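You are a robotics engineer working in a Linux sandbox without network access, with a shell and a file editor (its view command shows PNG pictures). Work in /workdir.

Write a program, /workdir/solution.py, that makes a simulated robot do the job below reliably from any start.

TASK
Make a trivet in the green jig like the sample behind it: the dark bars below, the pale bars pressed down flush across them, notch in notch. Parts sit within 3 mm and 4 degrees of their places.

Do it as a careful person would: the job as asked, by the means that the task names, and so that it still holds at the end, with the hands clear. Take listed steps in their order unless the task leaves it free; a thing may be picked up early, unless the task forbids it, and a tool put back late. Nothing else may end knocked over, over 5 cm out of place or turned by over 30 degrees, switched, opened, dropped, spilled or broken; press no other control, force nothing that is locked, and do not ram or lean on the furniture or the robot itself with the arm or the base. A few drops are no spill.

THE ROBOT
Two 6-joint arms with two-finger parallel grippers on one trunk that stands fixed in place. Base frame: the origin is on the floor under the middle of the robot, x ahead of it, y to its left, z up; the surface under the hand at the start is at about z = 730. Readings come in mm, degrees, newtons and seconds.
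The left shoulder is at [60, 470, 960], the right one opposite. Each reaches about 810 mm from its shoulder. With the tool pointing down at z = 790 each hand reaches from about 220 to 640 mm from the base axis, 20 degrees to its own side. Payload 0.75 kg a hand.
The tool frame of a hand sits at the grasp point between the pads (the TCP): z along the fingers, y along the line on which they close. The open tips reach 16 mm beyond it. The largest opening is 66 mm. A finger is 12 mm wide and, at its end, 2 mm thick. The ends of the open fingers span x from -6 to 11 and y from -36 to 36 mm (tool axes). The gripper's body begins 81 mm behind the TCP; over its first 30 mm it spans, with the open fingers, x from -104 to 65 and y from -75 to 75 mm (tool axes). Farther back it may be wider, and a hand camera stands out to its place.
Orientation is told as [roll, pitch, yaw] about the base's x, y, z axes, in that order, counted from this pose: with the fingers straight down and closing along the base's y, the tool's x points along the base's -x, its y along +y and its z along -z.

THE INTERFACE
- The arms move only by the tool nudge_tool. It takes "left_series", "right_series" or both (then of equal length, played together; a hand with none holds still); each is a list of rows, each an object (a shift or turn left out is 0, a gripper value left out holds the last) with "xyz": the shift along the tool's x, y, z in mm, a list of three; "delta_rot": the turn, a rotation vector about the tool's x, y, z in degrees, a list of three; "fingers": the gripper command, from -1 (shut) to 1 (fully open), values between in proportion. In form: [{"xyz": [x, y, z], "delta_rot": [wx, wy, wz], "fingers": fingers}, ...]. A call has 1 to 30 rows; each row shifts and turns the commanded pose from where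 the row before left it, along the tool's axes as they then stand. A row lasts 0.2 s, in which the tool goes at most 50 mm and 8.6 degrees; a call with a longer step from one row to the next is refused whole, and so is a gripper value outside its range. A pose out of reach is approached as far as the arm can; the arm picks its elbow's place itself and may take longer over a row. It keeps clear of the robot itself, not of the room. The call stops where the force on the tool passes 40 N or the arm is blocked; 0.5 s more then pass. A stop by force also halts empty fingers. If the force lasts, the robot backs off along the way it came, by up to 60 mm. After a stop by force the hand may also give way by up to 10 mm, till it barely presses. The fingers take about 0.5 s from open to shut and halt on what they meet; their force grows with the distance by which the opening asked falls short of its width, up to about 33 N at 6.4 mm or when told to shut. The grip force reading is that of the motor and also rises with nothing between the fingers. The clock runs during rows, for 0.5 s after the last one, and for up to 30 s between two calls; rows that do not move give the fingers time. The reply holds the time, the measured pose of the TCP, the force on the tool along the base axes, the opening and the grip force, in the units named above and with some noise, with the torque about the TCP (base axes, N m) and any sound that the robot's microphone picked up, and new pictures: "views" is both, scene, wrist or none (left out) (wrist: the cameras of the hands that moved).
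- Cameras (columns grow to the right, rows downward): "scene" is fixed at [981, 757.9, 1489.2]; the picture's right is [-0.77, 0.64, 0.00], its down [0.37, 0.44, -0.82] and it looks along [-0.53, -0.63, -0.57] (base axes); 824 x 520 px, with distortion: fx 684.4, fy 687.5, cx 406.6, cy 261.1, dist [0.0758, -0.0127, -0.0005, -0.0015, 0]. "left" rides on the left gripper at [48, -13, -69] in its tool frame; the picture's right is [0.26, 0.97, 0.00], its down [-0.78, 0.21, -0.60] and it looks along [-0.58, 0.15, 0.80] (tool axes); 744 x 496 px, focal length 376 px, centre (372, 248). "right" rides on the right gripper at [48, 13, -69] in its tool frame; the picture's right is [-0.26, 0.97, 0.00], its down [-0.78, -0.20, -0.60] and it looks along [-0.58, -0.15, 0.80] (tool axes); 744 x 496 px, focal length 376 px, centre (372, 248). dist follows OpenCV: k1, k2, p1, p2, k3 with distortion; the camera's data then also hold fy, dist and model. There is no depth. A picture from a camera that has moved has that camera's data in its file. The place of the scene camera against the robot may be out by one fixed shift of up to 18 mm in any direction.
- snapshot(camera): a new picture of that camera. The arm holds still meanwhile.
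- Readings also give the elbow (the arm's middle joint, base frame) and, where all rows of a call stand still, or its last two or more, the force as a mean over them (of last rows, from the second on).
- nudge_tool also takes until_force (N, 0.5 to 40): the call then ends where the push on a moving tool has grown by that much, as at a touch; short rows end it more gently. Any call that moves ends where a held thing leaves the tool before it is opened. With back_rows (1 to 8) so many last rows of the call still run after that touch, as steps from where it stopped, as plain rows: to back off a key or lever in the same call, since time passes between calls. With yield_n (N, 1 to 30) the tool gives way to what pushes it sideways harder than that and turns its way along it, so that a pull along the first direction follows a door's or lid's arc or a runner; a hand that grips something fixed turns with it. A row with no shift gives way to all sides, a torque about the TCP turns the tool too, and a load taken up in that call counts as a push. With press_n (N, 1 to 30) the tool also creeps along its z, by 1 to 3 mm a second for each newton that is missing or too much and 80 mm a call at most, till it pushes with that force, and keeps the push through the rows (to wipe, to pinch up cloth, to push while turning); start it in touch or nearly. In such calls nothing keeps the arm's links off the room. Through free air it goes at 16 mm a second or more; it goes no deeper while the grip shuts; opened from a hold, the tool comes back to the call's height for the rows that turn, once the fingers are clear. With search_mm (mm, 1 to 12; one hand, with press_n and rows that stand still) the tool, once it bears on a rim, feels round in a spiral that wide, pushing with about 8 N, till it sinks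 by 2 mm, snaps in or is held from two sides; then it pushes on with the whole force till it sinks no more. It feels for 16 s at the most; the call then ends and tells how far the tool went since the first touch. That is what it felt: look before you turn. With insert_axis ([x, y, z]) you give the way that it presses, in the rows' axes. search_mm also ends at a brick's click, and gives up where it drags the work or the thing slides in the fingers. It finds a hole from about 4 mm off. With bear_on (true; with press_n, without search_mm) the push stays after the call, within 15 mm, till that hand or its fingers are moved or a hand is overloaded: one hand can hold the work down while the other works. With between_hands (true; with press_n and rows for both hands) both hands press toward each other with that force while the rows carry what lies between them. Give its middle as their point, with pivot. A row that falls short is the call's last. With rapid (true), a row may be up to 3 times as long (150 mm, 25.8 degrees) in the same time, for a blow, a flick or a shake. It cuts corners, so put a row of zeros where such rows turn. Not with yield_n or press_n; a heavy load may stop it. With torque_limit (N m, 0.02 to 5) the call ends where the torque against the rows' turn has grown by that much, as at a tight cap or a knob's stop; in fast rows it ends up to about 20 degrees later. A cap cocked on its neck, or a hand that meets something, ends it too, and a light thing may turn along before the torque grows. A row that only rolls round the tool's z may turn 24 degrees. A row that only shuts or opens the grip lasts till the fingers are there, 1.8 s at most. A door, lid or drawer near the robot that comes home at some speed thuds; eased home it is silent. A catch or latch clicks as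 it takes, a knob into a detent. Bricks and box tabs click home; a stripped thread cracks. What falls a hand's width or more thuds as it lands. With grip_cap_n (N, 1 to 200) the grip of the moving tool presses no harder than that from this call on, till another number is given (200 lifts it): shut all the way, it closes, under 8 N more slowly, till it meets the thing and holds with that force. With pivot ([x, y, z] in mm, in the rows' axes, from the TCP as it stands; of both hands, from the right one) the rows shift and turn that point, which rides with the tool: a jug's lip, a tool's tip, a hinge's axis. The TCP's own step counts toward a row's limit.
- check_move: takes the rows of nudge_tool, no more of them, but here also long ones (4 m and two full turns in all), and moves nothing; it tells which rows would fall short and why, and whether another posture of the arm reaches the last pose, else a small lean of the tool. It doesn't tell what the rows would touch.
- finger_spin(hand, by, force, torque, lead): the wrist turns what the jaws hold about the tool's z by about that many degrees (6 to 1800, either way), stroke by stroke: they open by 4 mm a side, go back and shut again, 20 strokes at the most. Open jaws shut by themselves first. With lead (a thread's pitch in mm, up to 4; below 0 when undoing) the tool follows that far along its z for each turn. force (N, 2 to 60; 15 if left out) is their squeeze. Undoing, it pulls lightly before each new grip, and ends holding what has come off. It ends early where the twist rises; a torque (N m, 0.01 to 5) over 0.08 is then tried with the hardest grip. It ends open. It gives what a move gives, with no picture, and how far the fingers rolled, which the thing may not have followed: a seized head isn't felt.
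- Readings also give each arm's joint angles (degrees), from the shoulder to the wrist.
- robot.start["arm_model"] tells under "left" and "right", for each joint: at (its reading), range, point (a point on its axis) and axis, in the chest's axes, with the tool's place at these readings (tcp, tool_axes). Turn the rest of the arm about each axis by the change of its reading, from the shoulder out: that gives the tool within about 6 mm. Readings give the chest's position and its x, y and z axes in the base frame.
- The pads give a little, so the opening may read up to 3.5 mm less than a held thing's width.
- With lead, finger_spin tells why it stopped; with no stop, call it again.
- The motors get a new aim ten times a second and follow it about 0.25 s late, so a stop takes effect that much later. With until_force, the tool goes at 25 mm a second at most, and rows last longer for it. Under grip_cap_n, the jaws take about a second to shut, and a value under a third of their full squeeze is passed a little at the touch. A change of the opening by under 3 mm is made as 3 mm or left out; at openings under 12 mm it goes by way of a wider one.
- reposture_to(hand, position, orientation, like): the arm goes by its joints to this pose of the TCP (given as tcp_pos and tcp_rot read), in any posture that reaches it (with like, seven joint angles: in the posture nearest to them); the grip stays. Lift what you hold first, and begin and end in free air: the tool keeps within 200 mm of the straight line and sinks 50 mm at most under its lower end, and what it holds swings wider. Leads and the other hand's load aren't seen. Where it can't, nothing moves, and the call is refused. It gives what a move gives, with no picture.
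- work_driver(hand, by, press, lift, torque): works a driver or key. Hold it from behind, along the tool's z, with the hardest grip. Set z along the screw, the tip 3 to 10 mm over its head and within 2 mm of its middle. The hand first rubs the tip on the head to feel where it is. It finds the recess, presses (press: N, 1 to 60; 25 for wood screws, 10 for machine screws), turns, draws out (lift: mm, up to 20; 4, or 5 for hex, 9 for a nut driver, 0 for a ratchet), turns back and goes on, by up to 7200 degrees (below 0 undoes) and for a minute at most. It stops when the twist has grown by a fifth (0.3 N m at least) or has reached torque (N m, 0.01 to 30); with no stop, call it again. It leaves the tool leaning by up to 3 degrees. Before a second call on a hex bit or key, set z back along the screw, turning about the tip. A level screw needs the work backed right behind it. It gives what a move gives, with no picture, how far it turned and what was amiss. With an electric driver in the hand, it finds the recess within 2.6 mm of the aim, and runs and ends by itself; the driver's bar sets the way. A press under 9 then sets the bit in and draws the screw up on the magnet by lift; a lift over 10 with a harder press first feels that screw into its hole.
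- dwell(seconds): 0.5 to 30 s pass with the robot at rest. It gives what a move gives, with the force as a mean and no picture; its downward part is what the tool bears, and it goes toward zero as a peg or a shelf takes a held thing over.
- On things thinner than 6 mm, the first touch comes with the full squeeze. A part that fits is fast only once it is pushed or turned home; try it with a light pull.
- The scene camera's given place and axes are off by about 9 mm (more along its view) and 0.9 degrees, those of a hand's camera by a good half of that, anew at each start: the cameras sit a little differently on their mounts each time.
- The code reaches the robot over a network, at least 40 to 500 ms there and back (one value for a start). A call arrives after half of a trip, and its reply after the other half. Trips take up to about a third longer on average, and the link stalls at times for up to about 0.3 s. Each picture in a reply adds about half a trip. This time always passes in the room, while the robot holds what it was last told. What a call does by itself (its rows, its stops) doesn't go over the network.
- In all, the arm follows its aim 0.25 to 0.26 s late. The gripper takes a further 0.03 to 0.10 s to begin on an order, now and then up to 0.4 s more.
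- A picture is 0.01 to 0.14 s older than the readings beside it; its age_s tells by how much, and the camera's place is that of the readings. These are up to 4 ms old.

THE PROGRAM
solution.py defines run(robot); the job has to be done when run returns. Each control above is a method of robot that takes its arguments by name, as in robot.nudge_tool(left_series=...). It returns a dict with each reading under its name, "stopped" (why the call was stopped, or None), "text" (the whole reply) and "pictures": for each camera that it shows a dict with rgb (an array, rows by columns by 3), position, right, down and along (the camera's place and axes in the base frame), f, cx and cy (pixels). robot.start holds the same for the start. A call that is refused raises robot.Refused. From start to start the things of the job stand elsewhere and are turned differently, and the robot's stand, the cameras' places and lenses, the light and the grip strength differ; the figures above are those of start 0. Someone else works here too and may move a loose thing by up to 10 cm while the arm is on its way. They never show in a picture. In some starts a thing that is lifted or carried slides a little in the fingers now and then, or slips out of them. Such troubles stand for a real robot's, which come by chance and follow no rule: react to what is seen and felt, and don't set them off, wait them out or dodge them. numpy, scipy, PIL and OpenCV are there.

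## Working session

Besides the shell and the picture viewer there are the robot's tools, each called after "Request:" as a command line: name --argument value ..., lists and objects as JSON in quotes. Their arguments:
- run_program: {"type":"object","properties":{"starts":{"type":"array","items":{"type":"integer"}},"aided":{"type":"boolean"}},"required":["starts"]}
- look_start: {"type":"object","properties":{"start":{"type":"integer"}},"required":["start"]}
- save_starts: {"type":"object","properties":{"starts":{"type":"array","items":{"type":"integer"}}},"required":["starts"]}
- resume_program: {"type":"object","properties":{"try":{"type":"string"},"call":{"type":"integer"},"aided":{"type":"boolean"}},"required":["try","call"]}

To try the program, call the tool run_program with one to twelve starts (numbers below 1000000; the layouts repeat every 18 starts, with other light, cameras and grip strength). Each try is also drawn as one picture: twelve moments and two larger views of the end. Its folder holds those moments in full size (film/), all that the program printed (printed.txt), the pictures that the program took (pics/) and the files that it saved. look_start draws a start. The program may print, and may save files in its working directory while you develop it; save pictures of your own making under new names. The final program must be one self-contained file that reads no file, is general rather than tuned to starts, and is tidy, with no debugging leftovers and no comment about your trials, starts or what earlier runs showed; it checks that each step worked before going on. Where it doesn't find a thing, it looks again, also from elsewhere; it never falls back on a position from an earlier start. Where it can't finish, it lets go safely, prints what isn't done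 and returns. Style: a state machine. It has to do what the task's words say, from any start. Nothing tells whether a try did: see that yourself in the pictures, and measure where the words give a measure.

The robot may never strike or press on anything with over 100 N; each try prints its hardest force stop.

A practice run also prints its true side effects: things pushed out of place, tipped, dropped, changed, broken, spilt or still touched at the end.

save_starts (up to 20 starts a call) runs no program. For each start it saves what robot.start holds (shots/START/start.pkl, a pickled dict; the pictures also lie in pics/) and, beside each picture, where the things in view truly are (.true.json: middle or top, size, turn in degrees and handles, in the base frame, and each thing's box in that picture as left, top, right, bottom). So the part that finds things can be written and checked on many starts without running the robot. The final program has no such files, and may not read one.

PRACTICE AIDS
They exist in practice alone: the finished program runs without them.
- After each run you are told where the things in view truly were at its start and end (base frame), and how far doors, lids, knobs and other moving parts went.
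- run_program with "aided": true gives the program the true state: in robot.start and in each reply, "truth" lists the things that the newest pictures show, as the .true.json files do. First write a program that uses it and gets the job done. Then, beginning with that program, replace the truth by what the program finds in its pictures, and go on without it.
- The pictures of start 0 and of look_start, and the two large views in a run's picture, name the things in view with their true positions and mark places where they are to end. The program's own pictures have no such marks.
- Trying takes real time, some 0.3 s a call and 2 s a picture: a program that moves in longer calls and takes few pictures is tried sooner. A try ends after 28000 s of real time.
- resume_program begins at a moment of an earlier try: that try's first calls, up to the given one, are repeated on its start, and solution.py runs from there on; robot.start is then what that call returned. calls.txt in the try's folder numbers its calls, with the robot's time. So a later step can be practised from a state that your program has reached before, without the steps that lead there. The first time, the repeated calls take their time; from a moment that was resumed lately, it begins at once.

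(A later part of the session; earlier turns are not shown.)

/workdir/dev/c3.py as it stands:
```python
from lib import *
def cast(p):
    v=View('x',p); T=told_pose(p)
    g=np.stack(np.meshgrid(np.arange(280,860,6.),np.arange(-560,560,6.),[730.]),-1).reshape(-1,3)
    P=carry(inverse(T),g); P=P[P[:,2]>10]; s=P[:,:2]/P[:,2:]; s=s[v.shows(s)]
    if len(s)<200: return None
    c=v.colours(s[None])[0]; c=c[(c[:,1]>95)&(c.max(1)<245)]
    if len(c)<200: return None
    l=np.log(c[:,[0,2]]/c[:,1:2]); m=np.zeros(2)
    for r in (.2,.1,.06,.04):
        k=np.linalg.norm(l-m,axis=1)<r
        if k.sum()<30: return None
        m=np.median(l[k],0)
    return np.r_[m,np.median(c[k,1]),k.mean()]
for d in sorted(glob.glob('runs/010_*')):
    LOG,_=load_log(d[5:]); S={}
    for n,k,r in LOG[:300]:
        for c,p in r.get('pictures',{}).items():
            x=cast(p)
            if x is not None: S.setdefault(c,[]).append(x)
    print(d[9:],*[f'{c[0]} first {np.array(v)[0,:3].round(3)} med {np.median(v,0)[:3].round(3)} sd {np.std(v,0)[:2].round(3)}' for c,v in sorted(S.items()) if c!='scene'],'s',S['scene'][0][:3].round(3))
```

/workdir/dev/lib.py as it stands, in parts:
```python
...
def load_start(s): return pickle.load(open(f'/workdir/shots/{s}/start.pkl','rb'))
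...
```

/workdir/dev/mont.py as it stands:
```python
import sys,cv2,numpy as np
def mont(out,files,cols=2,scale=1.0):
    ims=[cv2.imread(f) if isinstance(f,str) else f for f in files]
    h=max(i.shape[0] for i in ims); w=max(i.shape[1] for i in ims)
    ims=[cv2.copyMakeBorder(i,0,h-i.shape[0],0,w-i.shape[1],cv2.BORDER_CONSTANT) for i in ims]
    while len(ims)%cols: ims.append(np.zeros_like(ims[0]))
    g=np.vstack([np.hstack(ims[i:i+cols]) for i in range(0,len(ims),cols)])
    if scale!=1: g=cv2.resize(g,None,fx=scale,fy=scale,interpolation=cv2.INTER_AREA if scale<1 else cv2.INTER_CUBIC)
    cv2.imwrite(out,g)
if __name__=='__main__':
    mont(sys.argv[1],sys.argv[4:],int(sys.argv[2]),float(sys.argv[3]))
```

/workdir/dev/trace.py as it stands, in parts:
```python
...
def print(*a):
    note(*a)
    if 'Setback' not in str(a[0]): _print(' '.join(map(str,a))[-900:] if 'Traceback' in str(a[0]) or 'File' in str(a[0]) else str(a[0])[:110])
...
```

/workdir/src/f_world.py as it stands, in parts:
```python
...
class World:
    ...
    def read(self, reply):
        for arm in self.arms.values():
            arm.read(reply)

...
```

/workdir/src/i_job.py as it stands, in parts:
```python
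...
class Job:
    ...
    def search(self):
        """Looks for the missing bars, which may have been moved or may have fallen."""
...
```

```bash
cd /workdir; awk '/^#166 /,/^#2[6-9][0-9] /' runs/010_start51/trace.txt | cut -c1-170 | grep -v "fit v.*approach" | head -120
```

```text
#166 t=314 right pale 218 mm bar [ 538.3 -258.7  739. ] -> 2 cost 0.1 tilt -0 off -20 roll 0 lean 0
     hover #169 [ 0.3  0.7 34.2]
     creep #170 [-0.5  0.4 16.3]
     creep #171 [-0.4  0.4  5.3]
     creep #172 [ 1.4  0.4 -0.1]
     creep #173 [ 0.4  0.1 -1.5]
   fit v59 carry n=3 0.98  bar [-0.1  0.1 -0.4] [ 0.2 -0.6 -0.1] tool [ 0.3 -0.4 -0.3] op 13.1
   fit v60 insert n=3 0.97  bar [ 0.  -0.  -0.2] [0.  0.1 0. ] tool [-0.   0.5 -0.5] op 13.1
     hover #177 along -0.2 across 0.4/1.2 h 41.7/46.9
   fit v61 insert n=3 0.92  bar [ 0.  -0.  -0.1] [-0.  0.  0.] tool [0.1 0.  0. ] op 13.1
     hover #178 along 0.7 across 0.4/-1.7 h 34.1/38.6
   fit v62 insert n=3 0.94  bar [ 0.  -0.  -0.1] [0. 0. 0.] tool [-0.1  0.1 -0.1] op 13.1
     creep #179 along 0.4 across 1.0/-0.5 h 26.2/29.4
     creep #180 along 0.6 across 0.4/-1.1 h 19.4/22.0
     creep #181 along 0.2 across 0.1/-1.0 h 11.8/12.8
     creep #182 along 1.0 across -0.8/-0.9 h 8.7/9.3
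     push #183 along 1.0 across -1.2/-0.9 h 8.7/8.8 F [ 5.2  6.6 16.6] 5
     push #184 along 0.9 across -1.6/-0.8 h 8.7/8.5 F [ 3.2  4.2 22.5] 10
   stopped in insert the bar did not go down
Setback in INSERT: the bar did not go down
   recover #185 -> CARRY
   fit v63 carry n=3 0.86  bar [-0. -0.  0.] [ 0.  -0.1  0. ] tool [ 0.4  0.1 -0.3] op 13.1
   fit v64 insert n=3 0.91  bar [-0.  0. -0.] [-0.1 -0.1  0. ] tool [0.1 0.1 0.3] op 13.1
     hover #187 along -3.2 across 3.2/3.4 h 45.0/47.4
   fit v65 insert n=3 0.91  bar [-0.  0. -0.] [-0.1 -0.1  0. ] tool [ 0.   0.3 -0.3] op 13.1
     hover #188 along -0.3 across 0.0/0.6 h 30.8/34.9
   fit v66 insert n=3 0.93  bar [-0.  0. -0.] [-0.2 -0.1  0. ] tool [0.  0.2 0.1] op 13.1
     creep #189 along -0.3 across -0.1/0.5 h 26.1/30.0
     creep #190 along -0.4 across -0.1/0.8 h 19.4/22.4
     creep #191 along -0.5 across -0.3/0.5 h 12.0/13.9
     creep #192 along 0.4 across -0.8/-0.8 h 7.6/9.3
     push #193 along -1.3 across -0.5/0.2 h 0.6/-0.9 F [-4.5 -4.8  5.6] 5
     push #194 along -1.2 across -0.5/0.2 h 0.6/-0.8 F [-6.8 -7.2 -0.3] 0
   fit v67 inspect n=2 0.97  bar [-0.3 -0.1  1. ] [-0.7  0.2 -0. ] tool [-0.1 -0.2 -0.2] op 66.0
   inspect [0.3 2.3] -> PRESS
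     hover #199 [ 473.6 -118.7  780.9] [0.6 1.2 2.5]
     creep #200 [ 473.3 -118.3  770.7] [-9.7 -9.   1.1]
     push #201 [ 470.8 -120.   759.6] [-4.9 -5.9 21.8]
   press_on right lean 0 force 17 h -0.4
     hover #205 [474.5  40.4 783.2] [1.8 3.6 3. ]
     creep #206 [474.6  38.4 773.9] [ -9.6 -10.3   2.4]
     push #207 [473.5  34.3 761.8] [ 9.8 12.3 21.3]
   press_on right lean 25 force 17 h 0.1
   press #209 -> CHOOSE
#209 t=375 right pale 124 mm bar [ 360.5 -294.3  739. ] -> 0 cost 0.1 tilt -0 off -20 roll 0 lean 0
     hover #211 [ 0.1  2.9 28.9]
     creep #212 [-1.1  0.4 15.3]
     creep #213 [ 0.  -0.7  5.7]
     creep #214 [ 1.5 -1.   0.8]
     creep #215 [ 0.8 -1.   0.3]
   fit v70 carry n=3 0.98  bar [-0.1 -0.2 -0.8] [-0.3 -0.3  0.7] tool [-0.1 -0.7 -0.2] op 12.8
   fit v71 insert n=3 0.95  bar [-0.  0. -0.] [ 0.1  0.  -0. ] tool [-0.3  0.2 -0.1] op 12.8
     hover #219 along -0.6 across 0.2/0.6 h 42.6/45.3
   fit v72 insert n=3 0.97  bar [ 0.  0. -0.] [ 0.  0. -0.] tool [0.2 0.2 0.2] op 12.8
     hover #220 along -0.1 across -0.5/-0.2 h 31.4/34.2
   fit v73 insert n=3 0.97  bar [ 0.  0. -0.] [ 0.  0. -0.] tool [-0.1  0.2 -0.1] op 12.8
     creep #221 along -0.5 across 0.5/0.9 h 26.1/28.3
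     creep #222 along -1.1 across 0.7/1.1 h 19.0/20.3
     creep #223 along 0.8 across -0.8/-0.5 h 18.8/20.5
     creep #224 along -0.1 across -1.1/-0.6 h 18.8/20.1
     creep #225 along -1.0 across 0.7/0.8 h 10.7/10.7
     creep #226 along 0.4 across -0.3/0.1 h 11.4/11.7
     creep #227 along 0.8 across -0.7/0.2 h 8.5/9.0
     push #228 along 0.6 across -1.0/-0.1 h 8.4/8.6 F [-3.6 -3.6 15.1] 5
     push #229 along 0.2 across -1.0/-0.5 h 8.2/8.3 F [-3.5 -2.7 19.6] 10
   stopped in insert the bar did not go down
Setback in INSERT: the bar did not go down
   recover #230 -> CARRY
   fit v74 carry n=3 0.90  bar [ 0.1 -0.   0. ] [ 0.1 -0.1  0. ] tool [ 0.3 -0.4  0.3] op 12.8
   fit v75 insert n=3 0.90  bar [ 0.1 -0.  -0. ] [ 0.  -0.1  0. ] tool [ 0.2 -0.1 -0. ] op 12.8
     hover #232 along -0.8 across -3.5/-3.3 h 44.5/47.8
   fit v76 insert n=3 0.86  bar [ 0.1 -0.  -0. ] [ 0.  -0.1 -0. ] tool [-0.2  0.4  0.1] op 12.8
     hover #233 along 0.0 across -2.1/-1.4 h 33.6/37.0
   fit v77 insert n=3 0.92  bar [ 0.1 -0.  -0.1] [ 0.  -0.1 -0. ] tool [-0.1  0.  -0.1] op 12.8
     creep #234 along -0.8 across 0.6/1.1 h 24.5/26.6
     creep #235 along -0.3 across 0.9/1.3 h 20.9/22.6
     creep #236 along 1.0 across 0.2/0.7 h 20.4/22.3
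     creep #237 along 0.9 across -0.2/0.3 h 20.1/22.2
     creep #238 along -1.9 across 0.4/0.9 h 10.9/11.3
     creep #239 along -1.3 across 0.4/0.7 h 9.8/10.1
     creep #240 along -0.1 across -0.2/0.0 h 9.9/10.3
     creep #241 along 0.7 across -0.7/-0.1 h 9.0/9.8
     push #242 along 0.5 across -1.0/-0.4 h 8.3/8.9 F [-0.6  0.5 12.9] 5
     push #243 along 0.2 across -1.2/-0.2 h 8.3/8.6 F [ 1.4  3.3 20.3] 10
   stopped in insert the bar did not go down
Setback in INSERT: the bar did not go down
   recover #244 -> CARRY
   fit v78 carry n=3 0.88  bar [-0.  0. -0.] [-0.1 -0.1  0. ] tool [ 0.2 -0.2  0.2] op 12.9
   fit v79 insert n=3 0.91  bar [-0.1  0.  -0. ] [-0.2 -0.1  0. ] tool [ 0.1 -0.2 -0.1] op 12.8
     hover #246 along 0.1 across -0.0/0.7 h 43.8/47.5
   fit v80 insert n=3 0.91  bar [-0.   0.  -0.1] [-0.1 -0.1  0. ] tool [-0.2  0.5  0.2] op 12.8
     hover #247 along 0.2 across 1.1/1.3 h 33.3/36.8
   fit v81 insert n=3 0.96  bar [-0.1  0.  -0.1] [-0.1 -0.1  0. ] tool [-0.   0.1  0.1] op 12.8
     creep #248 along -1.1 across 0.8/0.7 h 26.8/30.0
     creep #249 along -1.9 across 0.7/-0.5 h 17.5/19.3
     creep #250 along -0.0 across 1.0/0.2 h 17.4/19.4
     creep #251 along -1.7 across 1.0/0.3 h 11.7/12.8
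     creep #252 along -0.3 across 0.5/-0.2 h 10.3/11.6
     creep #253 along 1.2 across -0.1/-1.1 h 8.5/9.9
     push #254 along 1.4 across -0.5/-1.2 h 8.4/9.4 F [-7.7 -7.6 12.9] 5
     push #255 along 1.4 across -1.0/-1.1 h 8.3/9.0 F [-6.4 -5.7 21.7] 10
   stopped in insert the bar did not go down
Setback in INSERT: the bar did not go down
   recover #256 -> CARRY
   fit v82 carry n=3 0.90  bar [-0.  -0.  -0.1] [-0. -0. -0.] tool [-0.1 -0.5 -0.2] op 12.8
   fit v83 insert n=3 0.95  bar [-0.1 -0.  -0.1] [ 0. -0. -0.] tool [0.3 0.1 0.3] op 12.8
     hover #258 along -0.0 across 0.4/0.4 h 44.7/49.5
   fit v84 insert n=3 0.93  bar [-0.1 -0.  -0.1] [ 0.1 -0.  -0. ] tool [-0.2  0.2  0.3] op 12.8
     hover #259 along 1.6 across -2.1/-1.5 h 33.7/36.9
   fit v85 insert n=3 0.95  bar [-0.1 -0.  -0.1] [ 0.1 -0.  -0. ] tool [-0.1  0.2 -0.3] op 12.8
     creep #260 along -0.1 across -0.8/-0.1 h 27.2/28.9
     creep #261 along -0.3 across -0.8/-0.3 h 20.1/20.9
     creep #262 along -0.5 across 0.3/0.6 h 12.0/11.7
     creep #263 along -0.9 across 0.7/0.5 h 8.3/7.4
     push #264 along -2.2 across 0.7/0.8 h 1.7/0.9 F [1.6 4.3 3.7] 5
     push #265 along -2.2 across 1.1/0.8 h 0.4/-0.2 F [ 9.2 13.   0.2] 0
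   fit v86 inspect n=2 0.97  bar [-0.5 -0.2 -0.7] [-0.1  0.5 -0. ] tool [ 0.4 -0.2 -0. ] op 65.8
   inspect [ 0.6 -0.6] -> PRESS
     hover #270 [398.1 -79.6 781.1] [1.1 2.6 2.2]
     creep #271 [397.7 -79.8 769.9] [-7.2 -8.5  1.9]
```

```bash
cd /workdir; cat > dev/ins.py <<'E'
import sys,glob,re,numpy as np
np.set_printoptions(suppress=True,precision=1,linewidth=200)
A={}
for d in sorted(sum((glob.glob(f'/workdir/runs/{k}_*') for k in sys.argv[1:]),[])):
    L=open(d+'/trace.txt').read().split('\n'); out=[]; last=None; gate=None
    for l in L:
        if l.startswith('#'):
            m=re.match(r'#(\d+) t=\d+ (\w)\w+ (\w)\w+ (\d+)',l); cur=m[2].upper()+m[3]
        m=re.search(r'(creep|push) #\d+ along (\S+) across (\S+)/(\S+) h (\S+)/(\S+)',l)
        if m:
            v=np.array([float(x) for x in m.groups()[1:]]); h=v[3:].mean()
            if m[1]=='push' and l.endswith(' 0'): out.append(f'{cur}({v[0]:.1f},{v[1:3].mean():.1f})'); A.setdefault(cur,[]).append((v[0],v[1:3].mean(),v[1]-v[2],h))
            last=v
        if 'Setback in INSERT' in l and 'moved' not in l: out.append(f'X{cur}({last[0]:.1f},{last[1:3].mean():.1f},h{last[3:].mean():.0f})')
    print(d[-11:],' '.join(out))
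for k,v in A.items(): print(k,len(v),np.mean(v,0),np.std(v,0))
E
python3 dev/ins.py 010; cat /tmp/bash_jobs.1000/ac32076ae7e1/stdout
```

```text
010_start38 Ld(2.1,-0.2) Ld(-0.6,-0.1) Ld(-4.0,-1.4) Ld(-0.2,-0.5) Ld(0.6,0.8) XRp(0.3,-1.2,h24) XRp(-0.7,-2.1,h19) Rp(-1.1,-0.8) Rp(-0.8,1.4) Lp(1.1,0.4) Lp(0.7,0.8) Lp(0.7,0.7)
010_start39 Ld(-0.1,0.1) Ld(0.2,0.4) Ld(-0.1,-0.0) Rd(-0.4,-0.8) Rd(1.7,0.6) Rp(-0.4,0.6) Rp(-0.6,0.5) Rp(-0.5,-0.3) Rp(-0.5,-0.2) Rp(1.8,-0.8)
010_start40 Rd(-0.2,-0.3) Rd(-0.3,-0.1) Rd(2.4,-0.2) Rd(0.5,-1.0) Rd(0.3,-0.5) Rp(-0.6,-0.2) Rp(-0.6,0.6) Rp(-0.6,0.3) Rp(0.5,-0.6) Rp(0.2,-0.9)
010_start42 Ld(-1.0,0.4) Ld(-0.8,-0.0) Ld(-0.8,0.9) Rd(0.7,0.5) Rd(-0.4,-0.1) XRp(1.1,-0.8,h8) Rp(-0.1,0.1) Rp(1.6,-0.1) Rp(-0.5,0.6) Rp(-1.4,0.4) Rp(0.6,0.1)
010_start43 Ld(-0.3,-0.1) Ld(-0.9,0.1) Ld(0.5,-0.6) Ld(0.4,-0.2) Rd(-0.6,-1.5) Rd(-0.1,-0.8) Rp(-1.2,-0.8) Rp(-1.3,0.1) Rp(-1.7,0.3) Rp(-1.2,0.8) Rp(-0.2,0.4)
010_start46 Ld(-0.5,0.7) Ld(-0.1,0.1) Ld(-0.3,0.9) Rd(0.0,-1.0) Ld(0.7,1.0) Rp(-0.5,-0.1) XRp(0.9,-0.8,h7) Rp(-2.1,-0.2) Rp(-1.4,0.0) Rp(-0.9,0.7) Rp(-0.6,0.8)
010_start47 Ld(0.9,0.2) Ld(1.8,0.1) Rd(-0.9,-1.9) Ld(-0.2,1.1) Rd(-0.3,-0.6) Rp(-0.9,0.3) Rp(-0.2,0.2) Rp(-1.4,0.5) Rp(-1.0,1.1) Rp(-1.0,-0.3)
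010_start48 Ld(0.9,-0.2) Ld(0.7,0.3) Rd(-0.7,-2.3) Rd(-0.3,-0.6) Rd(0.6,0.5) Rp(-1.2,0.4) XRp(-0.2,-1.0,h9) XRp(1.4,-1.4,h9) XRp(1.0,0.0,h8) XRp(1.4,-1.0,h8) Rp(1.2,-1.0) Rp(-0.8,0.2) Rp(-1.2,0.1) Rp(-1.2,-0.1)
010_start49 Ld(0.6,0.2) Ld(-0.3,0.3) Ld(0.0,0.3) Ld(0.0,-0.1) Ld(0.1,0.9) Rp(-0.4,0.2) Rp(-0.6,0.5) Rp(-0.4,0.4) Rp(-0.6,0.6) Rp(-0.4,0.7)
010_start50 Ld(1.2,-1.1) Ld(0.0,0.5) Rd(0.0,-0.4)
010_start51 Ld(-0.7,1.1) Ld(-0.6,1.1) Ld(-1.2,1.5) Rd(-0.3,-0.9) Rd(-0.4,-0.8) Rp(-1.8,0.2) XRp(0.9,-1.2,h9) Rp(-1.2,-0.1) XRp(0.2,-0.8,h8) XRp(0.2,-0.7,h8) XRp(1.4,-1.1,h9) Rp(-2.2,1.0) Rp(-2.8,-0.3) Rp(-0.9,0.7)
010_start52 Ld(-0.5,0.9) Rd(2.2,0.5) Ld(-1.4,0.5) Rd(0.0,-1.6) Rd(0.3,-0.8) Rp(-1.5,0.6) Rp(-2.6,0.7) Rp(0.6,-0.8) Rp(-0.6,1.8) XRp(-7.1,-1.1,h-0) Rp(-0.2,0.8)
Ld 36 [-0.1  0.3 -0.3  1.1] [1.  0.6 1.6 1.4]
Rp 52 [-0.7  0.2 -0.1  0.8] [0.9 0.6 1.3 1.4]
Lp 3 [ 0.8  0.6  0.1 -0.5] [0.2 0.2 1.5 0.5]
Rd 23 [ 0.2 -0.6  0.5  0.8] [0.9 0.7 1.2 1.2]
2
('010_start39', 80, 313, 314)
('010_start40', 77, 321, 322)
('010_start38', 90, 371, 372)
('010_start42', 84, 329, 330)
```

```bash
cd /workdir; awk '/^#376 /,/^#408 /' runs/010_start52/trace.txt | cut -c1-170 | grep -v "fit v.*approach" | head -40; awk '/^#124 /,/^#1[6-9][0-9] /' runs/010_start38/trace.txt | cut -c1-170 | grep -v "fit v.*approach" | head -60; grep "verify v" runs/010_start38/trace.txt
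```

```text
#376 t=828 right pale 124 mm bar [ 421.3 -277.8  739. ] -> 4 cost 7.7 tilt 39 off 47 roll 0 lean 0
     hover #379 [ 1.4  0.5 31.2]
     creep #380 [-0.5  2.1 17.3]
     creep #381 [-0.3 -1.4  6.1]
     creep #382 [ 0.6  0.5 -0.3]
   fit v125 carry n=3 0.90  bar [ 0.1 -0.2  0.3] [ 0.4 -0.2 -0.1] tool [-0. -0. -0.] op 13.2
   fit v126 insert n=3 0.96  bar [ 0.   0.  -0.5] [-0.   0.2 -0. ] tool [-0.3  0.2 -1.4] op 13.2
     hover #386 along 0.0 across -2.3/-3.1 h 48.2/49.2
   fit v127 insert n=3 0.92  bar [ 0.   0.  -0.2] [-0.   0.2  0. ] tool [-0.1 -0.1 -0.3] op 13.2
     hover #387 along 0.7 across 0.4/0.8 h 33.3/34.2
   fit v128 insert n=3 0.90  bar [ 0.1  0.  -0.2] [-0.   0.2  0. ] tool [-0.2  0.2 -0.1] op 13.2
     creep #388 along -0.1 across 0.6/1.4 h 22.9/24.0
     creep #389 along -0.2 across 0.6/1.4 h 20.5/21.5
     creep #390 along -0.1 across -1.5/-1.3 h 21.0/22.2
     creep #391 along -0.3 across 2.4/2.3 h 15.1/16.0
     creep #392 along 0.3 across 0.5/0.5 h 18.4/19.4
     creep #393 along 1.3 across -0.8/-0.5 h 17.4/18.6
     push #394 along -5.8 across -0.6/0.6 h 9.6/4.2 F [-11.2  -3.6   5.5] 4
     push #395 along -7.1 across -2.0/-0.3 h 2.9/-3.2 F [-16.6  -8.6  13.4] 5
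   stopped in insert the bar did not go down
Setback in INSERT: the bar did not go down
   recover #396 -> CARRY
   fit v129 carry n=3 0.93  bar [  9.  -0. -14.] [-0.4 19.3 -0. ] tool [-0.1 -0.1 -0.9] op 13.2
   fit v130 lay_down n=3 0.96  bar [ 0.1  0.1 -0.4] [0.2 0.9 0.1] tool [0. 0. 0.] op 13.2
     hover #398 z ends [753.9 754.6] [-5.9 -2.5  2.9]
     creep #399 z ends [745.1 746. ] [-12.2  -2.8   3.5]
     creep #400 z ends [739.3 740.6] [-13.5  -4.6   3.3]
     push #401 z ends [738.6 739.2] [2.8 1.6 5.1]
   lay_down #401 -> RELEASE
     push #402 z ends [738.8 739.3] [-6.7 -2.1  0. ]
   inspect ('table', False) -> CHOOSE
   find v131 right []
   examine p124 at [ 486.6 -319.5  739. ] [  0.   0. 178.]
   fit v132 search n=18 0.94  bar [-3.  -3.  -0.9] [0.6 0.1 2.6] tool [0. 0. 0.] op 65.9
   fit v133 search n=12 0.94  bar [-0. -0. -0.] [ 0.6 -0.   0. ] tool [0. 0. 0.] op 65.9
   examined True [ 483.5 -322.5  738.1] [  -1.   -0. -180.]
   search #408 -> CHOOSE
#408 t=892 right pale 124 mm bar [ 483.6 -323.1  739. ] -> 4 cost 7.7 tilt 39 off 47 roll 0 lean 0
#124 t=322 right pale 124 mm bar [ 365.9 -204.9  739. ] -> 0 cost 1.6 tilt 24 off 15 roll 0 lean 0
     hover #126 [ 2.4 -0.2 32.7]
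     creep #127 [ 0.1  0.7 17.5]
     creep #128 [ 0.4 -0.7  5.5]
     creep #129 [-1.3  0.9 -0. ]
     creep #130 [ 0.2  0.  -0. ]
   fit v56 carry n=3 0.94  bar [-0.2  0.  -0.1] [ 0.2 -0.2 -0. ] tool [ 0.3  0.  -0.6] op 13.0
   fit v57 insert n=3 0.95  bar [ 0.  -0.  -0.1] [-0.2  0.  -0.1] tool [-1.4  0.8  0.2] op 13.0
     hover #134 along -1.4 across 0.7/0.4 h 43.3/41.2
   fit v58 insert n=3 0.94  bar [ 0.1 -0.  -0.1] [-0.1  0.1 -0.1] tool [-0.   0.9  0.1] op 13.0
     hover #135 along 0.2 across 0.8/0.2 h 38.7/36.2
   fit v59 insert n=3 0.95  bar [ 0.  -0.  -0.1] [-0.1  0.1 -0. ] tool [ 0.  -0.1  0.2] op 13.0
     creep #136 along 0.2 across 0.0/-0.6 h 26.7/24.8
     creep #137 along 0.6 across -0.8/-0.7 h 25.7/23.6
     creep #138 along 1.0 across -1.6/-1.4 h 25.7/23.2
     creep #139 along 1.2 across -1.5/-1.6 h 25.5/22.9
     creep #140 along 1.2 across -1.8/-1.0 h 25.6/22.8
     creep #141 along 1.2 across -1.7/-0.9 h 25.5/22.8
     creep #142 along 1.4 across -1.6/-0.8 h 25.6/22.8
     push #143 along 0.3 across -0.7/-1.8 h 24.0/23.8 F [-9.2 -8.9 13.4] 4
   stopped in insert the bar rests on the rim
Setback in INSERT: the bar rests on the rim
   recover #144 -> CARRY
   fit v60 carry n=3 0.93  bar [ 0.1 -0.  -0.1] [-0.1  0.1 -0. ] tool [0.3 1.8 1. ] op 13.0
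   fit v61 insert n=3 0.94  bar [ 0.1  0.  -0. ] [-0.1  0.1 -0. ] tool [0.2 0.1 0.3] op 13.0
     hover #146 along 0.3 across 0.9/0.4 h 46.9/43.6
   fit v62 insert n=3 0.90  bar [ 0.  0. -0.] [-0.   0.1 -0. ] tool [-0.3  1.   0.8] op 13.0
     hover #147 along -0.7 across 0.9/0.6 h 37.0/34.4
   fit v63 insert n=3 0.94  bar [ 0.   0.  -0.1] [-0.   0.1 -0. ] tool [-0.   0.5  0.4] op 13.0
     creep #148 along -0.7 across 1.3/0.9 h 28.7/26.6
     creep #149 along 1.5 across -0.1/-0.6 h 27.8/25.0
     creep #150 along 1.8 across -0.8/-0.9 h 27.9/24.7
     creep #151 along 2.0 across -1.9/-1.4 h 28.0/24.4
     creep #152 along -0.9 across -3.2/-2.7 h 25.1/22.1
     creep #153 along -1.6 across -3.5/-3.0 h 24.1/21.4
     creep #154 along 0.7 across -2.9/-2.9 h 21.0/18.3
     push #155 along -0.7 across -1.4/-2.8 h 18.6/18.6 F [-6.5 -6.  11.2] 4
   stopped in insert the bar rests on the rim
Setback in INSERT: the bar rests on the rim
   recover #156 -> CARRY
   fit v64 carry n=3 0.95  bar [ 0.  0. -0.] [-0.   0.1 -0. ] tool [-0.8 -1.1 -1.6] op 13.0
   fit v65 insert n=3 0.95  bar [ 0.  0. -0.] [-0.   0.1 -0. ] tool [ 0.2 -0.2 -0.1] op 13.0
     hover #158 along -0.9 across -0.8/-1.5 h 40.9/38.6
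   fit v66 insert n=3 0.94  bar [ 0.  0. -0.] [-0.  0.  0.] tool [-0.   0.2  0.4] op 13.0
     hover #159 along 0.0 across -1.2/-1.1 h 38.1/35.5
   fit v67 insert n=3 0.95  bar [ 0.  0. -0.] [-0.  0.  0.] tool [-0.3  0.3  0. ] op 13.0
     creep #160 along -1.0 across 1.5/1.6 h 24.5/23.2
     creep #161 along -1.0 across 1.0/1.7 h 21.1/19.8
     creep #162 along -0.8 across -1.6/-0.1 h 21.1/20.1
     creep #163 along 0.3 across 0.5/1.3 h 20.0/18.9
     creep #164 along 0.5 across -0.1/0.4 h 9.3/9.2
     creep #165 along 0.5 across -0.8/-0.2 h 2.4/2.7
     push #166 along -1.4 across -0.7/-1.6 h -1.6/0.8 F [-0.4  1.3  9.1] 5
     push #167 along -1.1 across -0.5/-1.2 h -1.6/1.2 F [-2.6 -1.5  0.4] 0
   fit v68 inspect n=2 0.98  bar [ 0.1 -0.1  0.7] [ 0.   0.6 -0.1] tool [-0.2  0.4 -0.3] op 65.8
   inspect [0.3 0.7] -> PRESS
     hover #172 [446.5  30.7 778.9] [3.4 4.9 2.9]
     creep #173 [447.   30.5 776. ] [0.3 1.  2.7]
     creep #174 [444.3  27.3 769.1] [-4.  -5.6  1.3]
     creep #175 [444.3  27.8 768.5] [-11.9 -16.2   2.2]
   verify v107 [('d124', [0.3, 0.2]), ('d190', [0.2, 0.6]), ('d218', [1.3, 3.6]), ('d190', [0.1, 1.7]), ('d124', [0.5, 0.4]), ('p124', [0.3, 0.9]), ('p190', [0.7, 0.4]), ('p218', [0.7, 1.2]), ('p190', [0.5, 1.2]), ('p124', [0.5, 0.7])] ['d218'] -> FINISH
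```

```bash
cd /workdir; awk '/^#49 /,/^#124 /' runs/010_start38/trace.txt | cut -c1-170 | grep -v "fit v.*approach" | head -70;  cat /tmp/bash_jobs.1000/ac32076ae7e1/stdout
```

```text
#49 t=140 left dark 218 mm bar [608.4 274.6 739. ] -> 2 cost 0.8 tilt -14 off -17 roll 0 lean 0
     hover #51 [-0.4 -0.1 39.1]
     creep #52 [-0.4 -0.1 15.3]
     creep #53 [ 0.1 -0.1  4.4]
     creep #54 [ 1.3 -0.1  3. ]
     creep #55 [0.3 0.  0.7]
   fit v26 carry n=3 0.87  bar [-0.3 -0.   0.4] [-0.9 -0.9  0.3] tool [ 0.5 -0.3 -0.3] op 13.1
   fit v27 insert n=3 0.72  bar [ 0.  -0.  -0.1] [-0.2  0.1  0. ] tool [-1.   0.3 -0.3] op 13.1
     hover #59 along 2.6 across -1.4/-0.9 h 36.5/41.9
   fit v28 insert n=3 0.76  bar [ 0.  -0.  -0.3] [0. 0. 0.] tool [-0.1  0.3  0.2] op 13.1
     hover #60 along 0.5 across 0.8/0.4 h 22.3/25.7
   fit v29 insert n=3 0.69  bar [-1.2  0.2 -0.3] [ 0.7 -3.5  0.7] tool [-0.3  0.2 -0.3] op 13.1
   fit v30 insert n=47 0.00 (0.69) bar [0. 0. 0.] [0. 0. 0.] tool [0. 0. 0.] op 13.1
     creep #61 along 0.4 across 2.4/-1.4 h 7.9/23.3
     creep #62 along -0.3 across 2.9/-0.9 h 4.5/19.0
     creep #63 along -0.6 across 1.6/-2.3 h 4.0/18.7
     creep #64 along 0.0 across 1.4/-2.6 h -1.7/13.2
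     push #65 along -4.7 across -0.8/-1.5 h 4.6/2.6 F [-11.2  12.5   4.1] 4
     push #66 along -4.7 across -1.0/-1.4 h 4.8/1.6 F [-1.8  2.4 11.4] 5
     push #67 along -4.4 across -1.7/-0.8 h 5.5/0.3 F [ 0.7  1.5 18.9] 10
     push #68 along -4.0 across -1.6/-1.2 h 5.7/1.0 F [10.4 -9.2  5.2] 0
   fit v31 inspect n=2 0.80  bar [-0.1 -0.3 -0.5] [-0.5 -0.   0.2] tool [-0.4  0.5 -0.4] op 66.0
   inspect [ 0.7 -0.5] -> CHOOSE
#71 t=184 left dark 190 mm bar [558.3 229.3 739. ] -> 1 cost 1.7 tilt 24 off 14 roll 0 lean 0
     hover #73 [ 1.  -0.7 36.7]
     creep #74 [-1.2  1.6 15.5]
     creep #75 [-0.8  1.1  5.6]
     creep #76 [ 1.5 -0.7 -0.3]
     creep #77 [-0.4 -1.2 -2.5]
   fit v34 carry n=3 0.87  bar [-2.3  0.9  3.5] [-1.3 -1.5 -0.1] tool [-0.4  0.  -0.6] op 13.2
   fit v35 insert n=3 0.91  bar [ 1.  -0.7 -1.8] [1.9 1.3 0.4] tool [-1.4  0.5 -0.4] op 13.2
     hover #81 along -0.1 across 1.3/2.2 h 30.2/33.1
   fit v36 insert n=3 0.90  bar [ 0.1 -0.  -0.3] [-0.   0.2 -0.1] tool [-0.2  0.1  0. ] op 13.2
     hover #82 along -1.1 across -1.3/-1.4 h 25.9/27.5
   fit v37 insert n=3 0.91  bar [ 0.  -0.  -0.1] [-0.   0.1 -0. ] tool [-0.1  0.3 -0. ] op 13.2
     creep #83 along -0.7 across -0.1/0.1 h 16.5/17.3
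     creep #84 along 0.5 across 1.1/1.5 h 10.8/11.2
     creep #85 along 0.6 across 0.7/1.4 h 10.8/11.6
     creep #86 along 0.7 across -0.4/-0.6 h 11.2/12.1
     creep #87 along -0.5 across -0.3/-0.3 h 3.3/3.4
     push #88 along -0.6 across -0.7/0.3 h 1.4/-0.4 F [ 8.4 -7.5  7. ] 5
     push #89 along -0.2 across -0.9/-0.0 h 1.3/-0.4 F [ 4.2 -5.9 -1. ] 0
   fit v38 inspect n=2 0.91  bar [-0.1 -0.2 -0.2] [-0.2 -0.2 -0. ] tool [-0.7  0.1 -0.2] op 66.0
   inspect [0.3 0.1] -> CHOOSE
#92 t=227 left dark 124 mm bar [422.1 281.4 739. ] -> 0 cost 3.1 tilt 24 off 50 roll 0 lean 0
     hover #94 [-0.1  0.4 34.5]
     creep #95 [ 1.7 -0.4 15.4]
     creep #96 [ 1.5 -0.7  6.7]
     creep #97 [ 1.1 -1.5  0.1]
     creep #98 [ 1.9  1.9 -2.3]
     creep #99 [-0.2 -0.1 -0.6]
   fit v41 carry n=3 0.94  bar [-0.8 -0.1  0.1] [-0.1  0.3 -0.3] tool [-0.1  0.5 -0.1] op 13.1
   fit v42 insert n=3 0.94  bar [-0.1  0.  -0. ] [-0.1  0.   0. ] tool [-0.9  0.3 -0. ] op 13.1
     hover #103 along 2.1 across -2.7/-3.2 h 37.8/40.1
   fit v43 insert n=3 0.93  bar [-0.1  0.  -0. ] [-0.1  0.  -0. ] tool [ 0.2 -0.3  0.8] op 13.1
     hover #104 along -0.0 across 0.1/0.5 h 22.7/23.5
   fit v44 insert n=3 0.94  bar [-0. -0. -0.] [ 0.1  0.1 -0. ] tool [-0.4  0.6 -0.9] op 13.1
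     creep #105 along -0.3 across 0.8/1.2 h 14.9/15.4
     creep #106 along -0.3 across 0.7/1.5 h 10.7/11.0
     creep #107 along 0.4 across -0.3/0.1 h 10.7/11.3
     creep #108 along 0.5 across -0.7/0.2 h 6.3/7.1
     push #109 along -0.8 across -0.5/0.3 h 4.0/2.0 F [0.7 4.7 4.8] 4
     push #110 along 0.2 across 0.1/1.7 h 1.9/-1.3 F [2.3 4.2 5.1] 5
     push #111 along 0.6 across 0.0/1.6 h 1.3/-2.0 F [ 0.2 -1.1 -0.9] 0
   fit v45 inspect n=2 0.90  bar [-0.3  0.   0.6] [-0.3 -0.  -0. ] tool [-0.5  0.2 -0.2] op 66.0
   inspect [0.4 0.7] -> CHOOSE
#114 t=267 left pale 124 mm bar [ 336.7 -124.4  739. ] -> 0 cost 1.4 tilt -14 off -17 roll 8 lean 0
     hover #116 [-2.1 -3.1 30.9]
   find v48 right []
   examine p124 at [ 369.7 -163.8  751. ] [ 0.  0. 75.]
2
('010_start39', 80, 313, 314)
('010_start40', 77, 321, 322)
('010_start38', 90, 371, 372)
('010_start42', 84, 329, 330)
```

```bash
cd /workdir; R=runs/010_start38; dev/py dev/mont.py pics/m.png 3 0.8 $R/v029_*.jpg $R/v031_*.jpg $R/v045_*.jpg $R/v059_*.jpg $R/v060_*.jpg $R/v063_*.jpg $R/v064_*.jpg $R/v068_*.jpg $R/v107_*.jpg
```

```text
(no output)
```

View /workdir/pics/m.png

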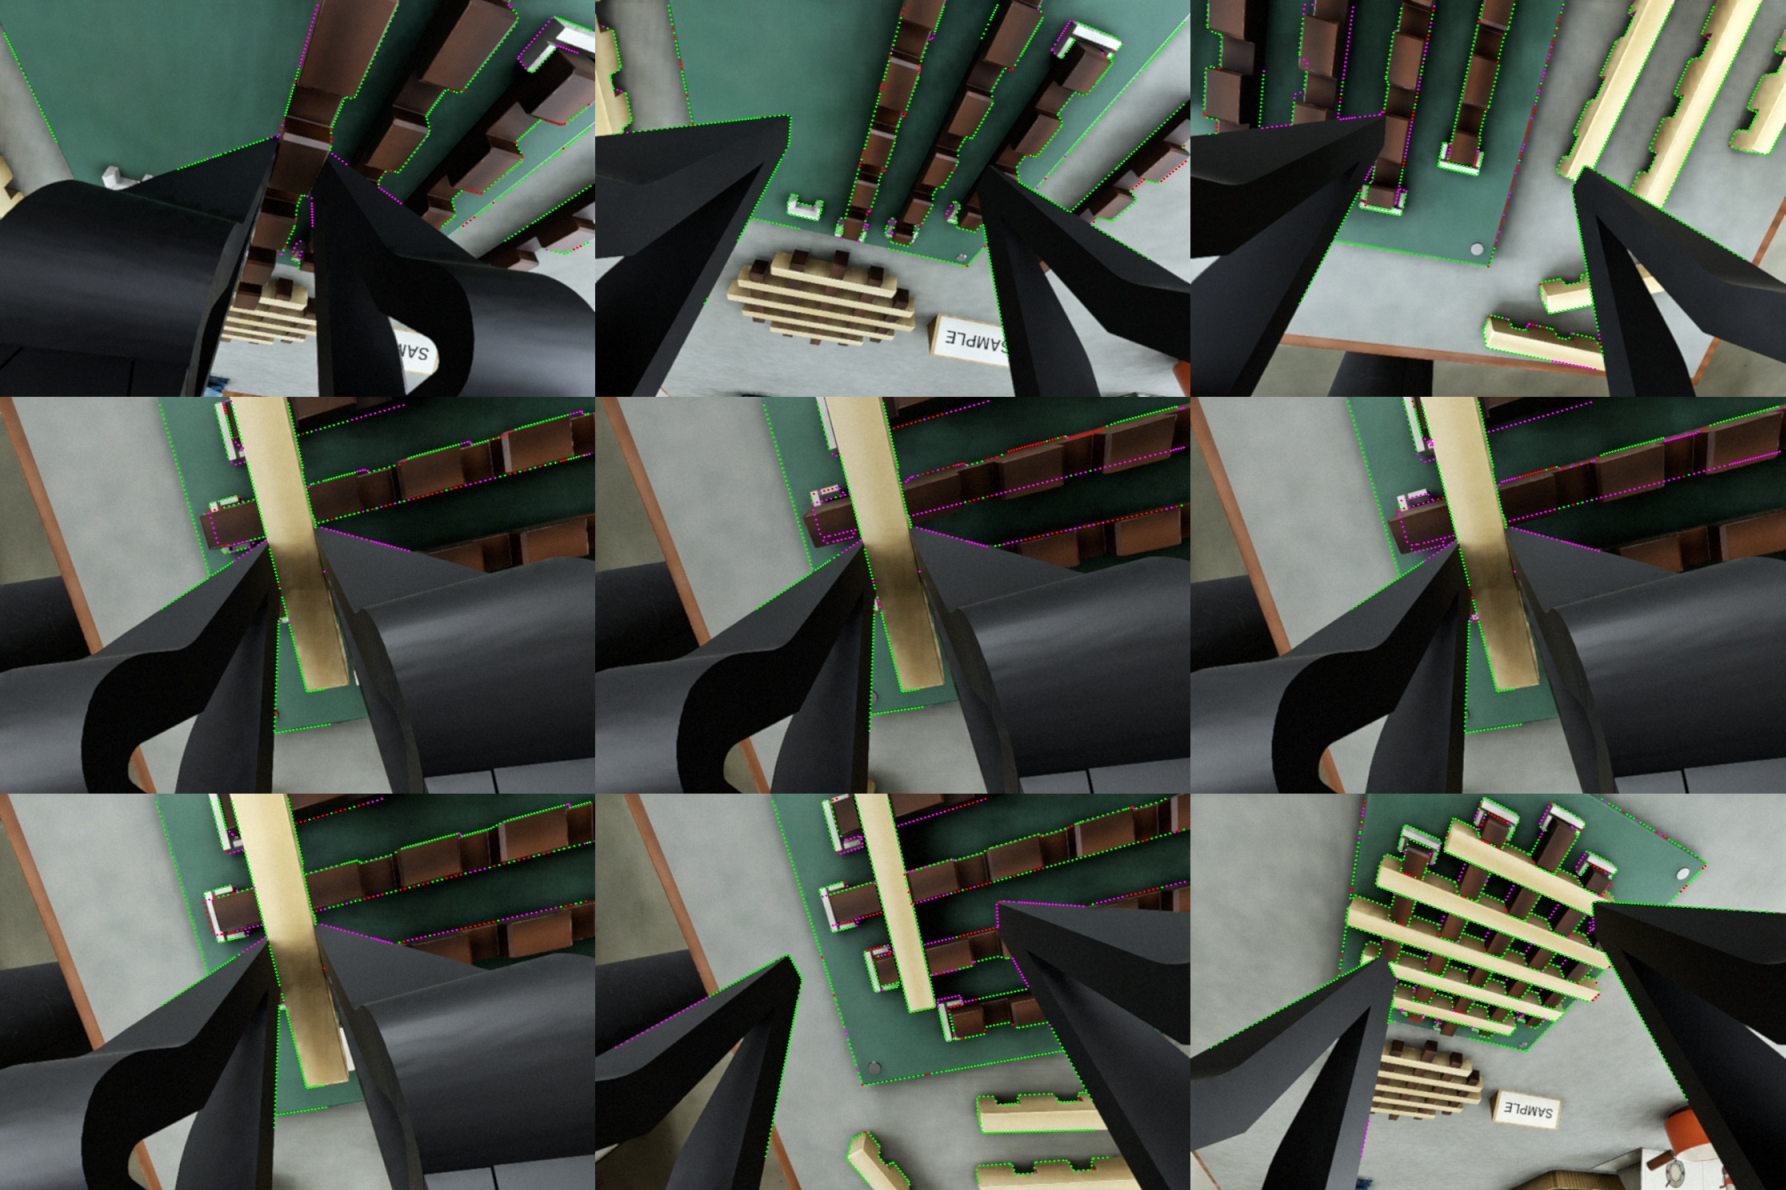

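```bash
cd /workdir; cat /tmp/bash_jobs.1000/ac32076ae7e1/stdout; grep -h "press_on" runs/010_*/trace.txt | awk '{print $4, $6, $8}' | python3 -c "
import sys,numpy as np
a=np.loadtxt(sys.stdin)
for l in np.unique(a[:,0]):
    h=a[a[:,0]==l,2]; print(l,len(h),h.mean().round(2),h.std().round(2),h.min(),h.max())
"; cat > dev/c5.py <<'E'
from lib import *
exec(open('dev/c3.py').read().split("for d in sorted")[0].split('from lib import *')[1])
rows=[]
for s in list(range(18))+list(range(1001,1021)):
    st=load_start(s); r=[cast(st['pictures'][c]) for c in ('left','right','scene')]
    rows+=r; print(s,*[x.round(2) if x is not None else None for x in r])
print(np.mean(rows,0),np.std(rows,0),np.min(rows,0),np.max(rows,0))
E
dev/py dev/c5.py | tail -22
```

```text
2
('010_start39', 80, 313, 314)
('010_start40', 77, 321, 322)
('010_start38', 90, 371, 372)
('010_start42', 84, 329, 330)
0.0 57 0.22 1.56 -1.2 8.1
10.0 17 -0.13 0.39 -0.8 0.4
18.0 9 -0.4 0.22 -0.8 0.0
25.0 22 -0.19 0.35 -1.0 0.6
31.0 11 0.41 2.48 -0.9 8.2
37.0 2 -0.35 0.15 -0.5 -0.2
43.0 2 -0.1 0.1 -0.2 0.0
17 [ -0.01  -0.08 194.05   0.73] [  0.01  -0.19 129.31   0.86] [  0.01  -0.08 182.78   0.52]
1001 [ -0.03  -0.05 182.95   0.8 ] [ -0.03  -0.05 172.75   0.45] [ -0.04  -0.04 175.98   0.5 ]
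1002 [ -0.01  -0.05 181.38   0.74] [ -0.04  -0.08 195.22   0.41] [ -0.02  -0.06 176.59   0.48]
1003 [  0.02  -0.05 181.4    0.75] [ -0.02  -0.04 176.72   0.44] [ -0.02  -0.03 181.09   0.53]
1004 [ -0.07  -0.03 197.09   0.78] [ -0.03  -0.07 168.85   0.45] [ -0.06  -0.03 182.3    0.55]
1005 [ -0.03  -0.05 189.06   0.79] [ -0.03  -0.04 173.91   0.46] [  0.09  -0.1  177.61   0.56]
1006 [ -0.02  -0.04 170.31   0.8 ] [ -0.04  -0.05 196.83   0.45] [  0.06  -0.09 215.44   0.51]
1007 [  0.02  -0.07 177.22   0.81] [ -0.03  -0.06 153.97   0.38] [ -0.01  -0.06 175.1    0.52]
1008 [ -0.04  -0.01 168.71   0.79] [ -0.02  -0.06 205.86   0.53] [ -0.05  -0.01 185.86   0.6 ]
1009 [ -0.01  -0.06 176.97   0.81] [ -0.    -0.08 161.91   0.43] [ -0.03  -0.   187.81   0.59]
1010 [ -0.02  -0.03 166.82   0.76] [ -0.02  -0.02 159.54   0.41] [ -0.02  -0.04 178.54   0.49]
1011 [ -0.05  -0.02 169.22   0.78] [ -0.    -0.06 158.72   0.49] [ -0.03  -0.03 181.88   0.58]
1012 [ -0.01  -0.05 175.73   0.84] [ -0.1   -0.02 175.58   0.54] [ -0.03  -0.03 173.93   0.66]
1013 [ -0.05  -0.01 189.06   0.79] [ -0.05  -0.05 177.07   0.48] [ -0.04  -0.04 186.23   0.62]
1014 [ -0.02  -0.05 181.5    0.85] [ -0.01  -0.06 174.68   0.49] [  0.    -0.04 195.11   0.61]
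1015 [ -0.01  -0.03 176.35   0.83] [ -0.    -0.06 182.37   0.42] [ -0.05  -0.   175.11   0.65]
1016 [ -0.05  -0.04 171.47   0.89] [  0.02  -0.08 182.91   0.47] [ -0.03  -0.03 178.25   0.61]
1017 [ -0.03  -0.01 188.59   0.78] [ -0.03  -0.03 167.98   0.43] [  0.    -0.02 187.68   0.7 ]
1018 [ -0.01  -0.04 174.     0.89] [ -0.    -0.07 180.25   0.5 ] [ -0.01  -0.06 175.81   0.51]
1019 [ -0.01  -0.04 163.58   0.81] [ -0.    -0.06 211.01   0.49] [ -0.07   0.01 193.97   0.63]
1020 [ -0.04  -0.04 171.68   0.78] [ -0.03  -0.05 169.36   0.42] [ -0.03  -0.05 185.52   0.52]
[ -0.02  -0.05 177.17   0.62] [ 0.03  0.03 13.24  0.15] [ -0.1   -0.23 129.31   0.38] [  0.09   0.01 215.44   0.89]
```

```bash
cd /workdir; grep -B3 -A12 -E "press_on.* h [3-9]\." runs/010_*/trace.txt | cut -c1-170 | head -60; dev/py dev/c5.py | head -18 | awk '{print}' | grep -E "\-0\.1[0-9]|\-0\.2"; dev/py dev/mont.py pics/m.png 3 0.6 shots/17/pics/000_right.png shots/17/pics/000_left.png shots/17/pics/000_scene.png shots/1012/pics/000_right.png shots/1005/pics/000_scene.png shots/1007/pics/000_right.png
```

```text
runs/010_start43/trace.txt-     creep #59 [409.5  -3.2 775.1] [-10.7  13.3   1.3]
runs/010_start43/trace.txt-     creep #60 [407.8  -0.6 768.8] [-11.1  12.4  -0.2]
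runs/010_start43/trace.txt-     push #61 [407.9  -0.4 765.9] [-13.4  14.5  22.9]
runs/010_start43/trace.txt:   press_on left lean 0 force 17 h 5.9
runs/010_start43/trace.txt-     hover #65 [529.6  -4.4 786.8] [ 1.9 -2.4  3.2]
runs/010_start43/trace.txt-     creep #66 [527.7  -4.1 774.2] [-9.1  8.3  3.5]
runs/010_start43/trace.txt-     push #67 [523.5   0.4 762.5] [ 3.4 -4.1 19.6]
runs/010_start43/trace.txt-   press_on left lean 25 force 17 h 0.6
runs/010_start43/trace.txt-     hover #71 [408.   -1.5 780.6] [-0.4  2.   2.6]
runs/010_start43/trace.txt-     creep #72 [409.1  -1.1 771.1] [-9.8 12.3  1.5]
runs/010_start43/trace.txt-     push #73 [409.8  -1.5 765.7] [-7.9 10.1 31.1]
runs/010_start43/trace.txt:   press_on left lean 0 force 24 h 5.7
runs/010_start43/trace.txt-     hover #77 [529.5  -6.2 786.6] [ 3.3 -3.   2.6]
runs/010_start43/trace.txt-     creep #78 [528.1  -2.8 773.7] [-7.2  6.8  2.5]
runs/010_start43/trace.txt-     push #79 [524.6   1.7 762.2] [ 9.4 -9.5 26.8]
runs/010_start43/trace.txt-   press_on left lean 25 force 24 h 0.3
runs/010_start43/trace.txt-   press #81 -> CHOOSE
runs/010_start43/trace.txt-   find v29 left []
runs/010_start43/trace.txt-   examine d190 at [466.   0. 751.] [0. 0. 0.]
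runs/010_start43/trace.txt-   fit v30 search n=18 0.81  bar [-5.8 -1.5  4.1] [ 0.3  2.6 -0.3] tool [0. 0. 0.] op 66.0
runs/010_start43/trace.txt-   fit v31 search n=12 0.82  bar [-0. -0.  0.] [-0.2  0.   0. ] tool [0. 0. 0.] op 66.0
runs/010_start43/trace.txt-   examined True [460.1  -1.5 755.1] [-0.  3. -0.]
runs/010_start43/trace.txt-   search #86 -> CHOOSE
runs/010_start43/trace.txt-#86 t=191 left dark 190 mm bar [460.1  -1.5 755.1] -> 3 cost 0.8 tilt -14 off -17 roll 0 lean 0
--
runs/010_start52/trace.txt-     hover #315 [ 518.3 -112.7  781.4] [2.4 2.2 2.8]
runs/010_start52/trace.txt-     creep #316 [ 516.9 -113.1  769.1] [-14.3 -11.5   1.4]
runs/010_start52/trace.txt-     push #317 [ 517.4 -113.   768.1] [ 9.9  7.5 30.3]
runs/010_start52/trace.txt:   press_on right lean 0 force 17 h 8.1
runs/010_start52/trace.txt-     hover #321 [517.1  41.1 779.1] [3.9 3.8 2.3]
runs/010_start52/trace.txt-     creep #322 [517.7  41.3 774.9] [-7.4 -9.4  3.4]
runs/010_start52/trace.txt-     push #323 [515.7  40.4 770.7] [-4.9 -6.2 23.2]
runs/010_start52/trace.txt:   press_on right lean 31 force 17 h 8.2
runs/010_start52/trace.txt-     hover #327 [ 518.9 -112.7  783.6] [2.6 2.8 3.2]
runs/010_start52/trace.txt-     creep #328 [ 518.4 -112.5  774.5] [2.1 1.6 4.2]
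runs/010_start52/trace.txt-     creep #329 [ 515.8 -114.1  768.9] [2.1 1.6 2.4]
runs/010_start52/trace.txt-     push #330 [ 512.5 -116.9  759.6] [-8.9 -8.  31. ]
runs/010_start52/trace.txt-   press_on right lean 0 force 24 h -0.4
runs/010_start52/trace.txt-     hover #334 [518.3  42.5 782.8] [3.2 3.9 2.3]
runs/010_start52/trace.txt-     creep #335 [516.7  41.1 771.6] [-10.3 -11.5   2.9]
runs/010_start52/trace.txt-     creep #336 [517.3  43.6 772.2] [-11.7 -14.1   3.8]
runs/010_start52/trace.txt-     push #337 [511.4  38.3 761.7] [ 8.6 10.  26.8]
runs/010_start52/trace.txt-   press_on right lean 31 force 24 h -0.6
runs/010_start52/trace.txt-   press #339 -> CHOOSE
runs/010_start52/trace.txt-#339 t=767 right pale 190 mm bar [ 552.8 -178.2  739. ] -> 3 cost 2.7 tilt 14 off 54 roll 0 lean 0
15 [ -0.01  -0.07 197.71   0.87] [  0.05  -0.11 165.66   0.44] [ -0.05  -0.03 181.3    0.5 ]
16 [ -0.01  -0.07 179.93   0.76] [  0.01  -0.23 141.22   0.82] [  0.05  -0.06 176.93   0.56]
17 [ -0.01  -0.08 194.05   0.73] [  0.01  -0.19 129.31   0.86] [  0.01  -0.08 182.78   0.52]grep: warning: stray \ before -
```

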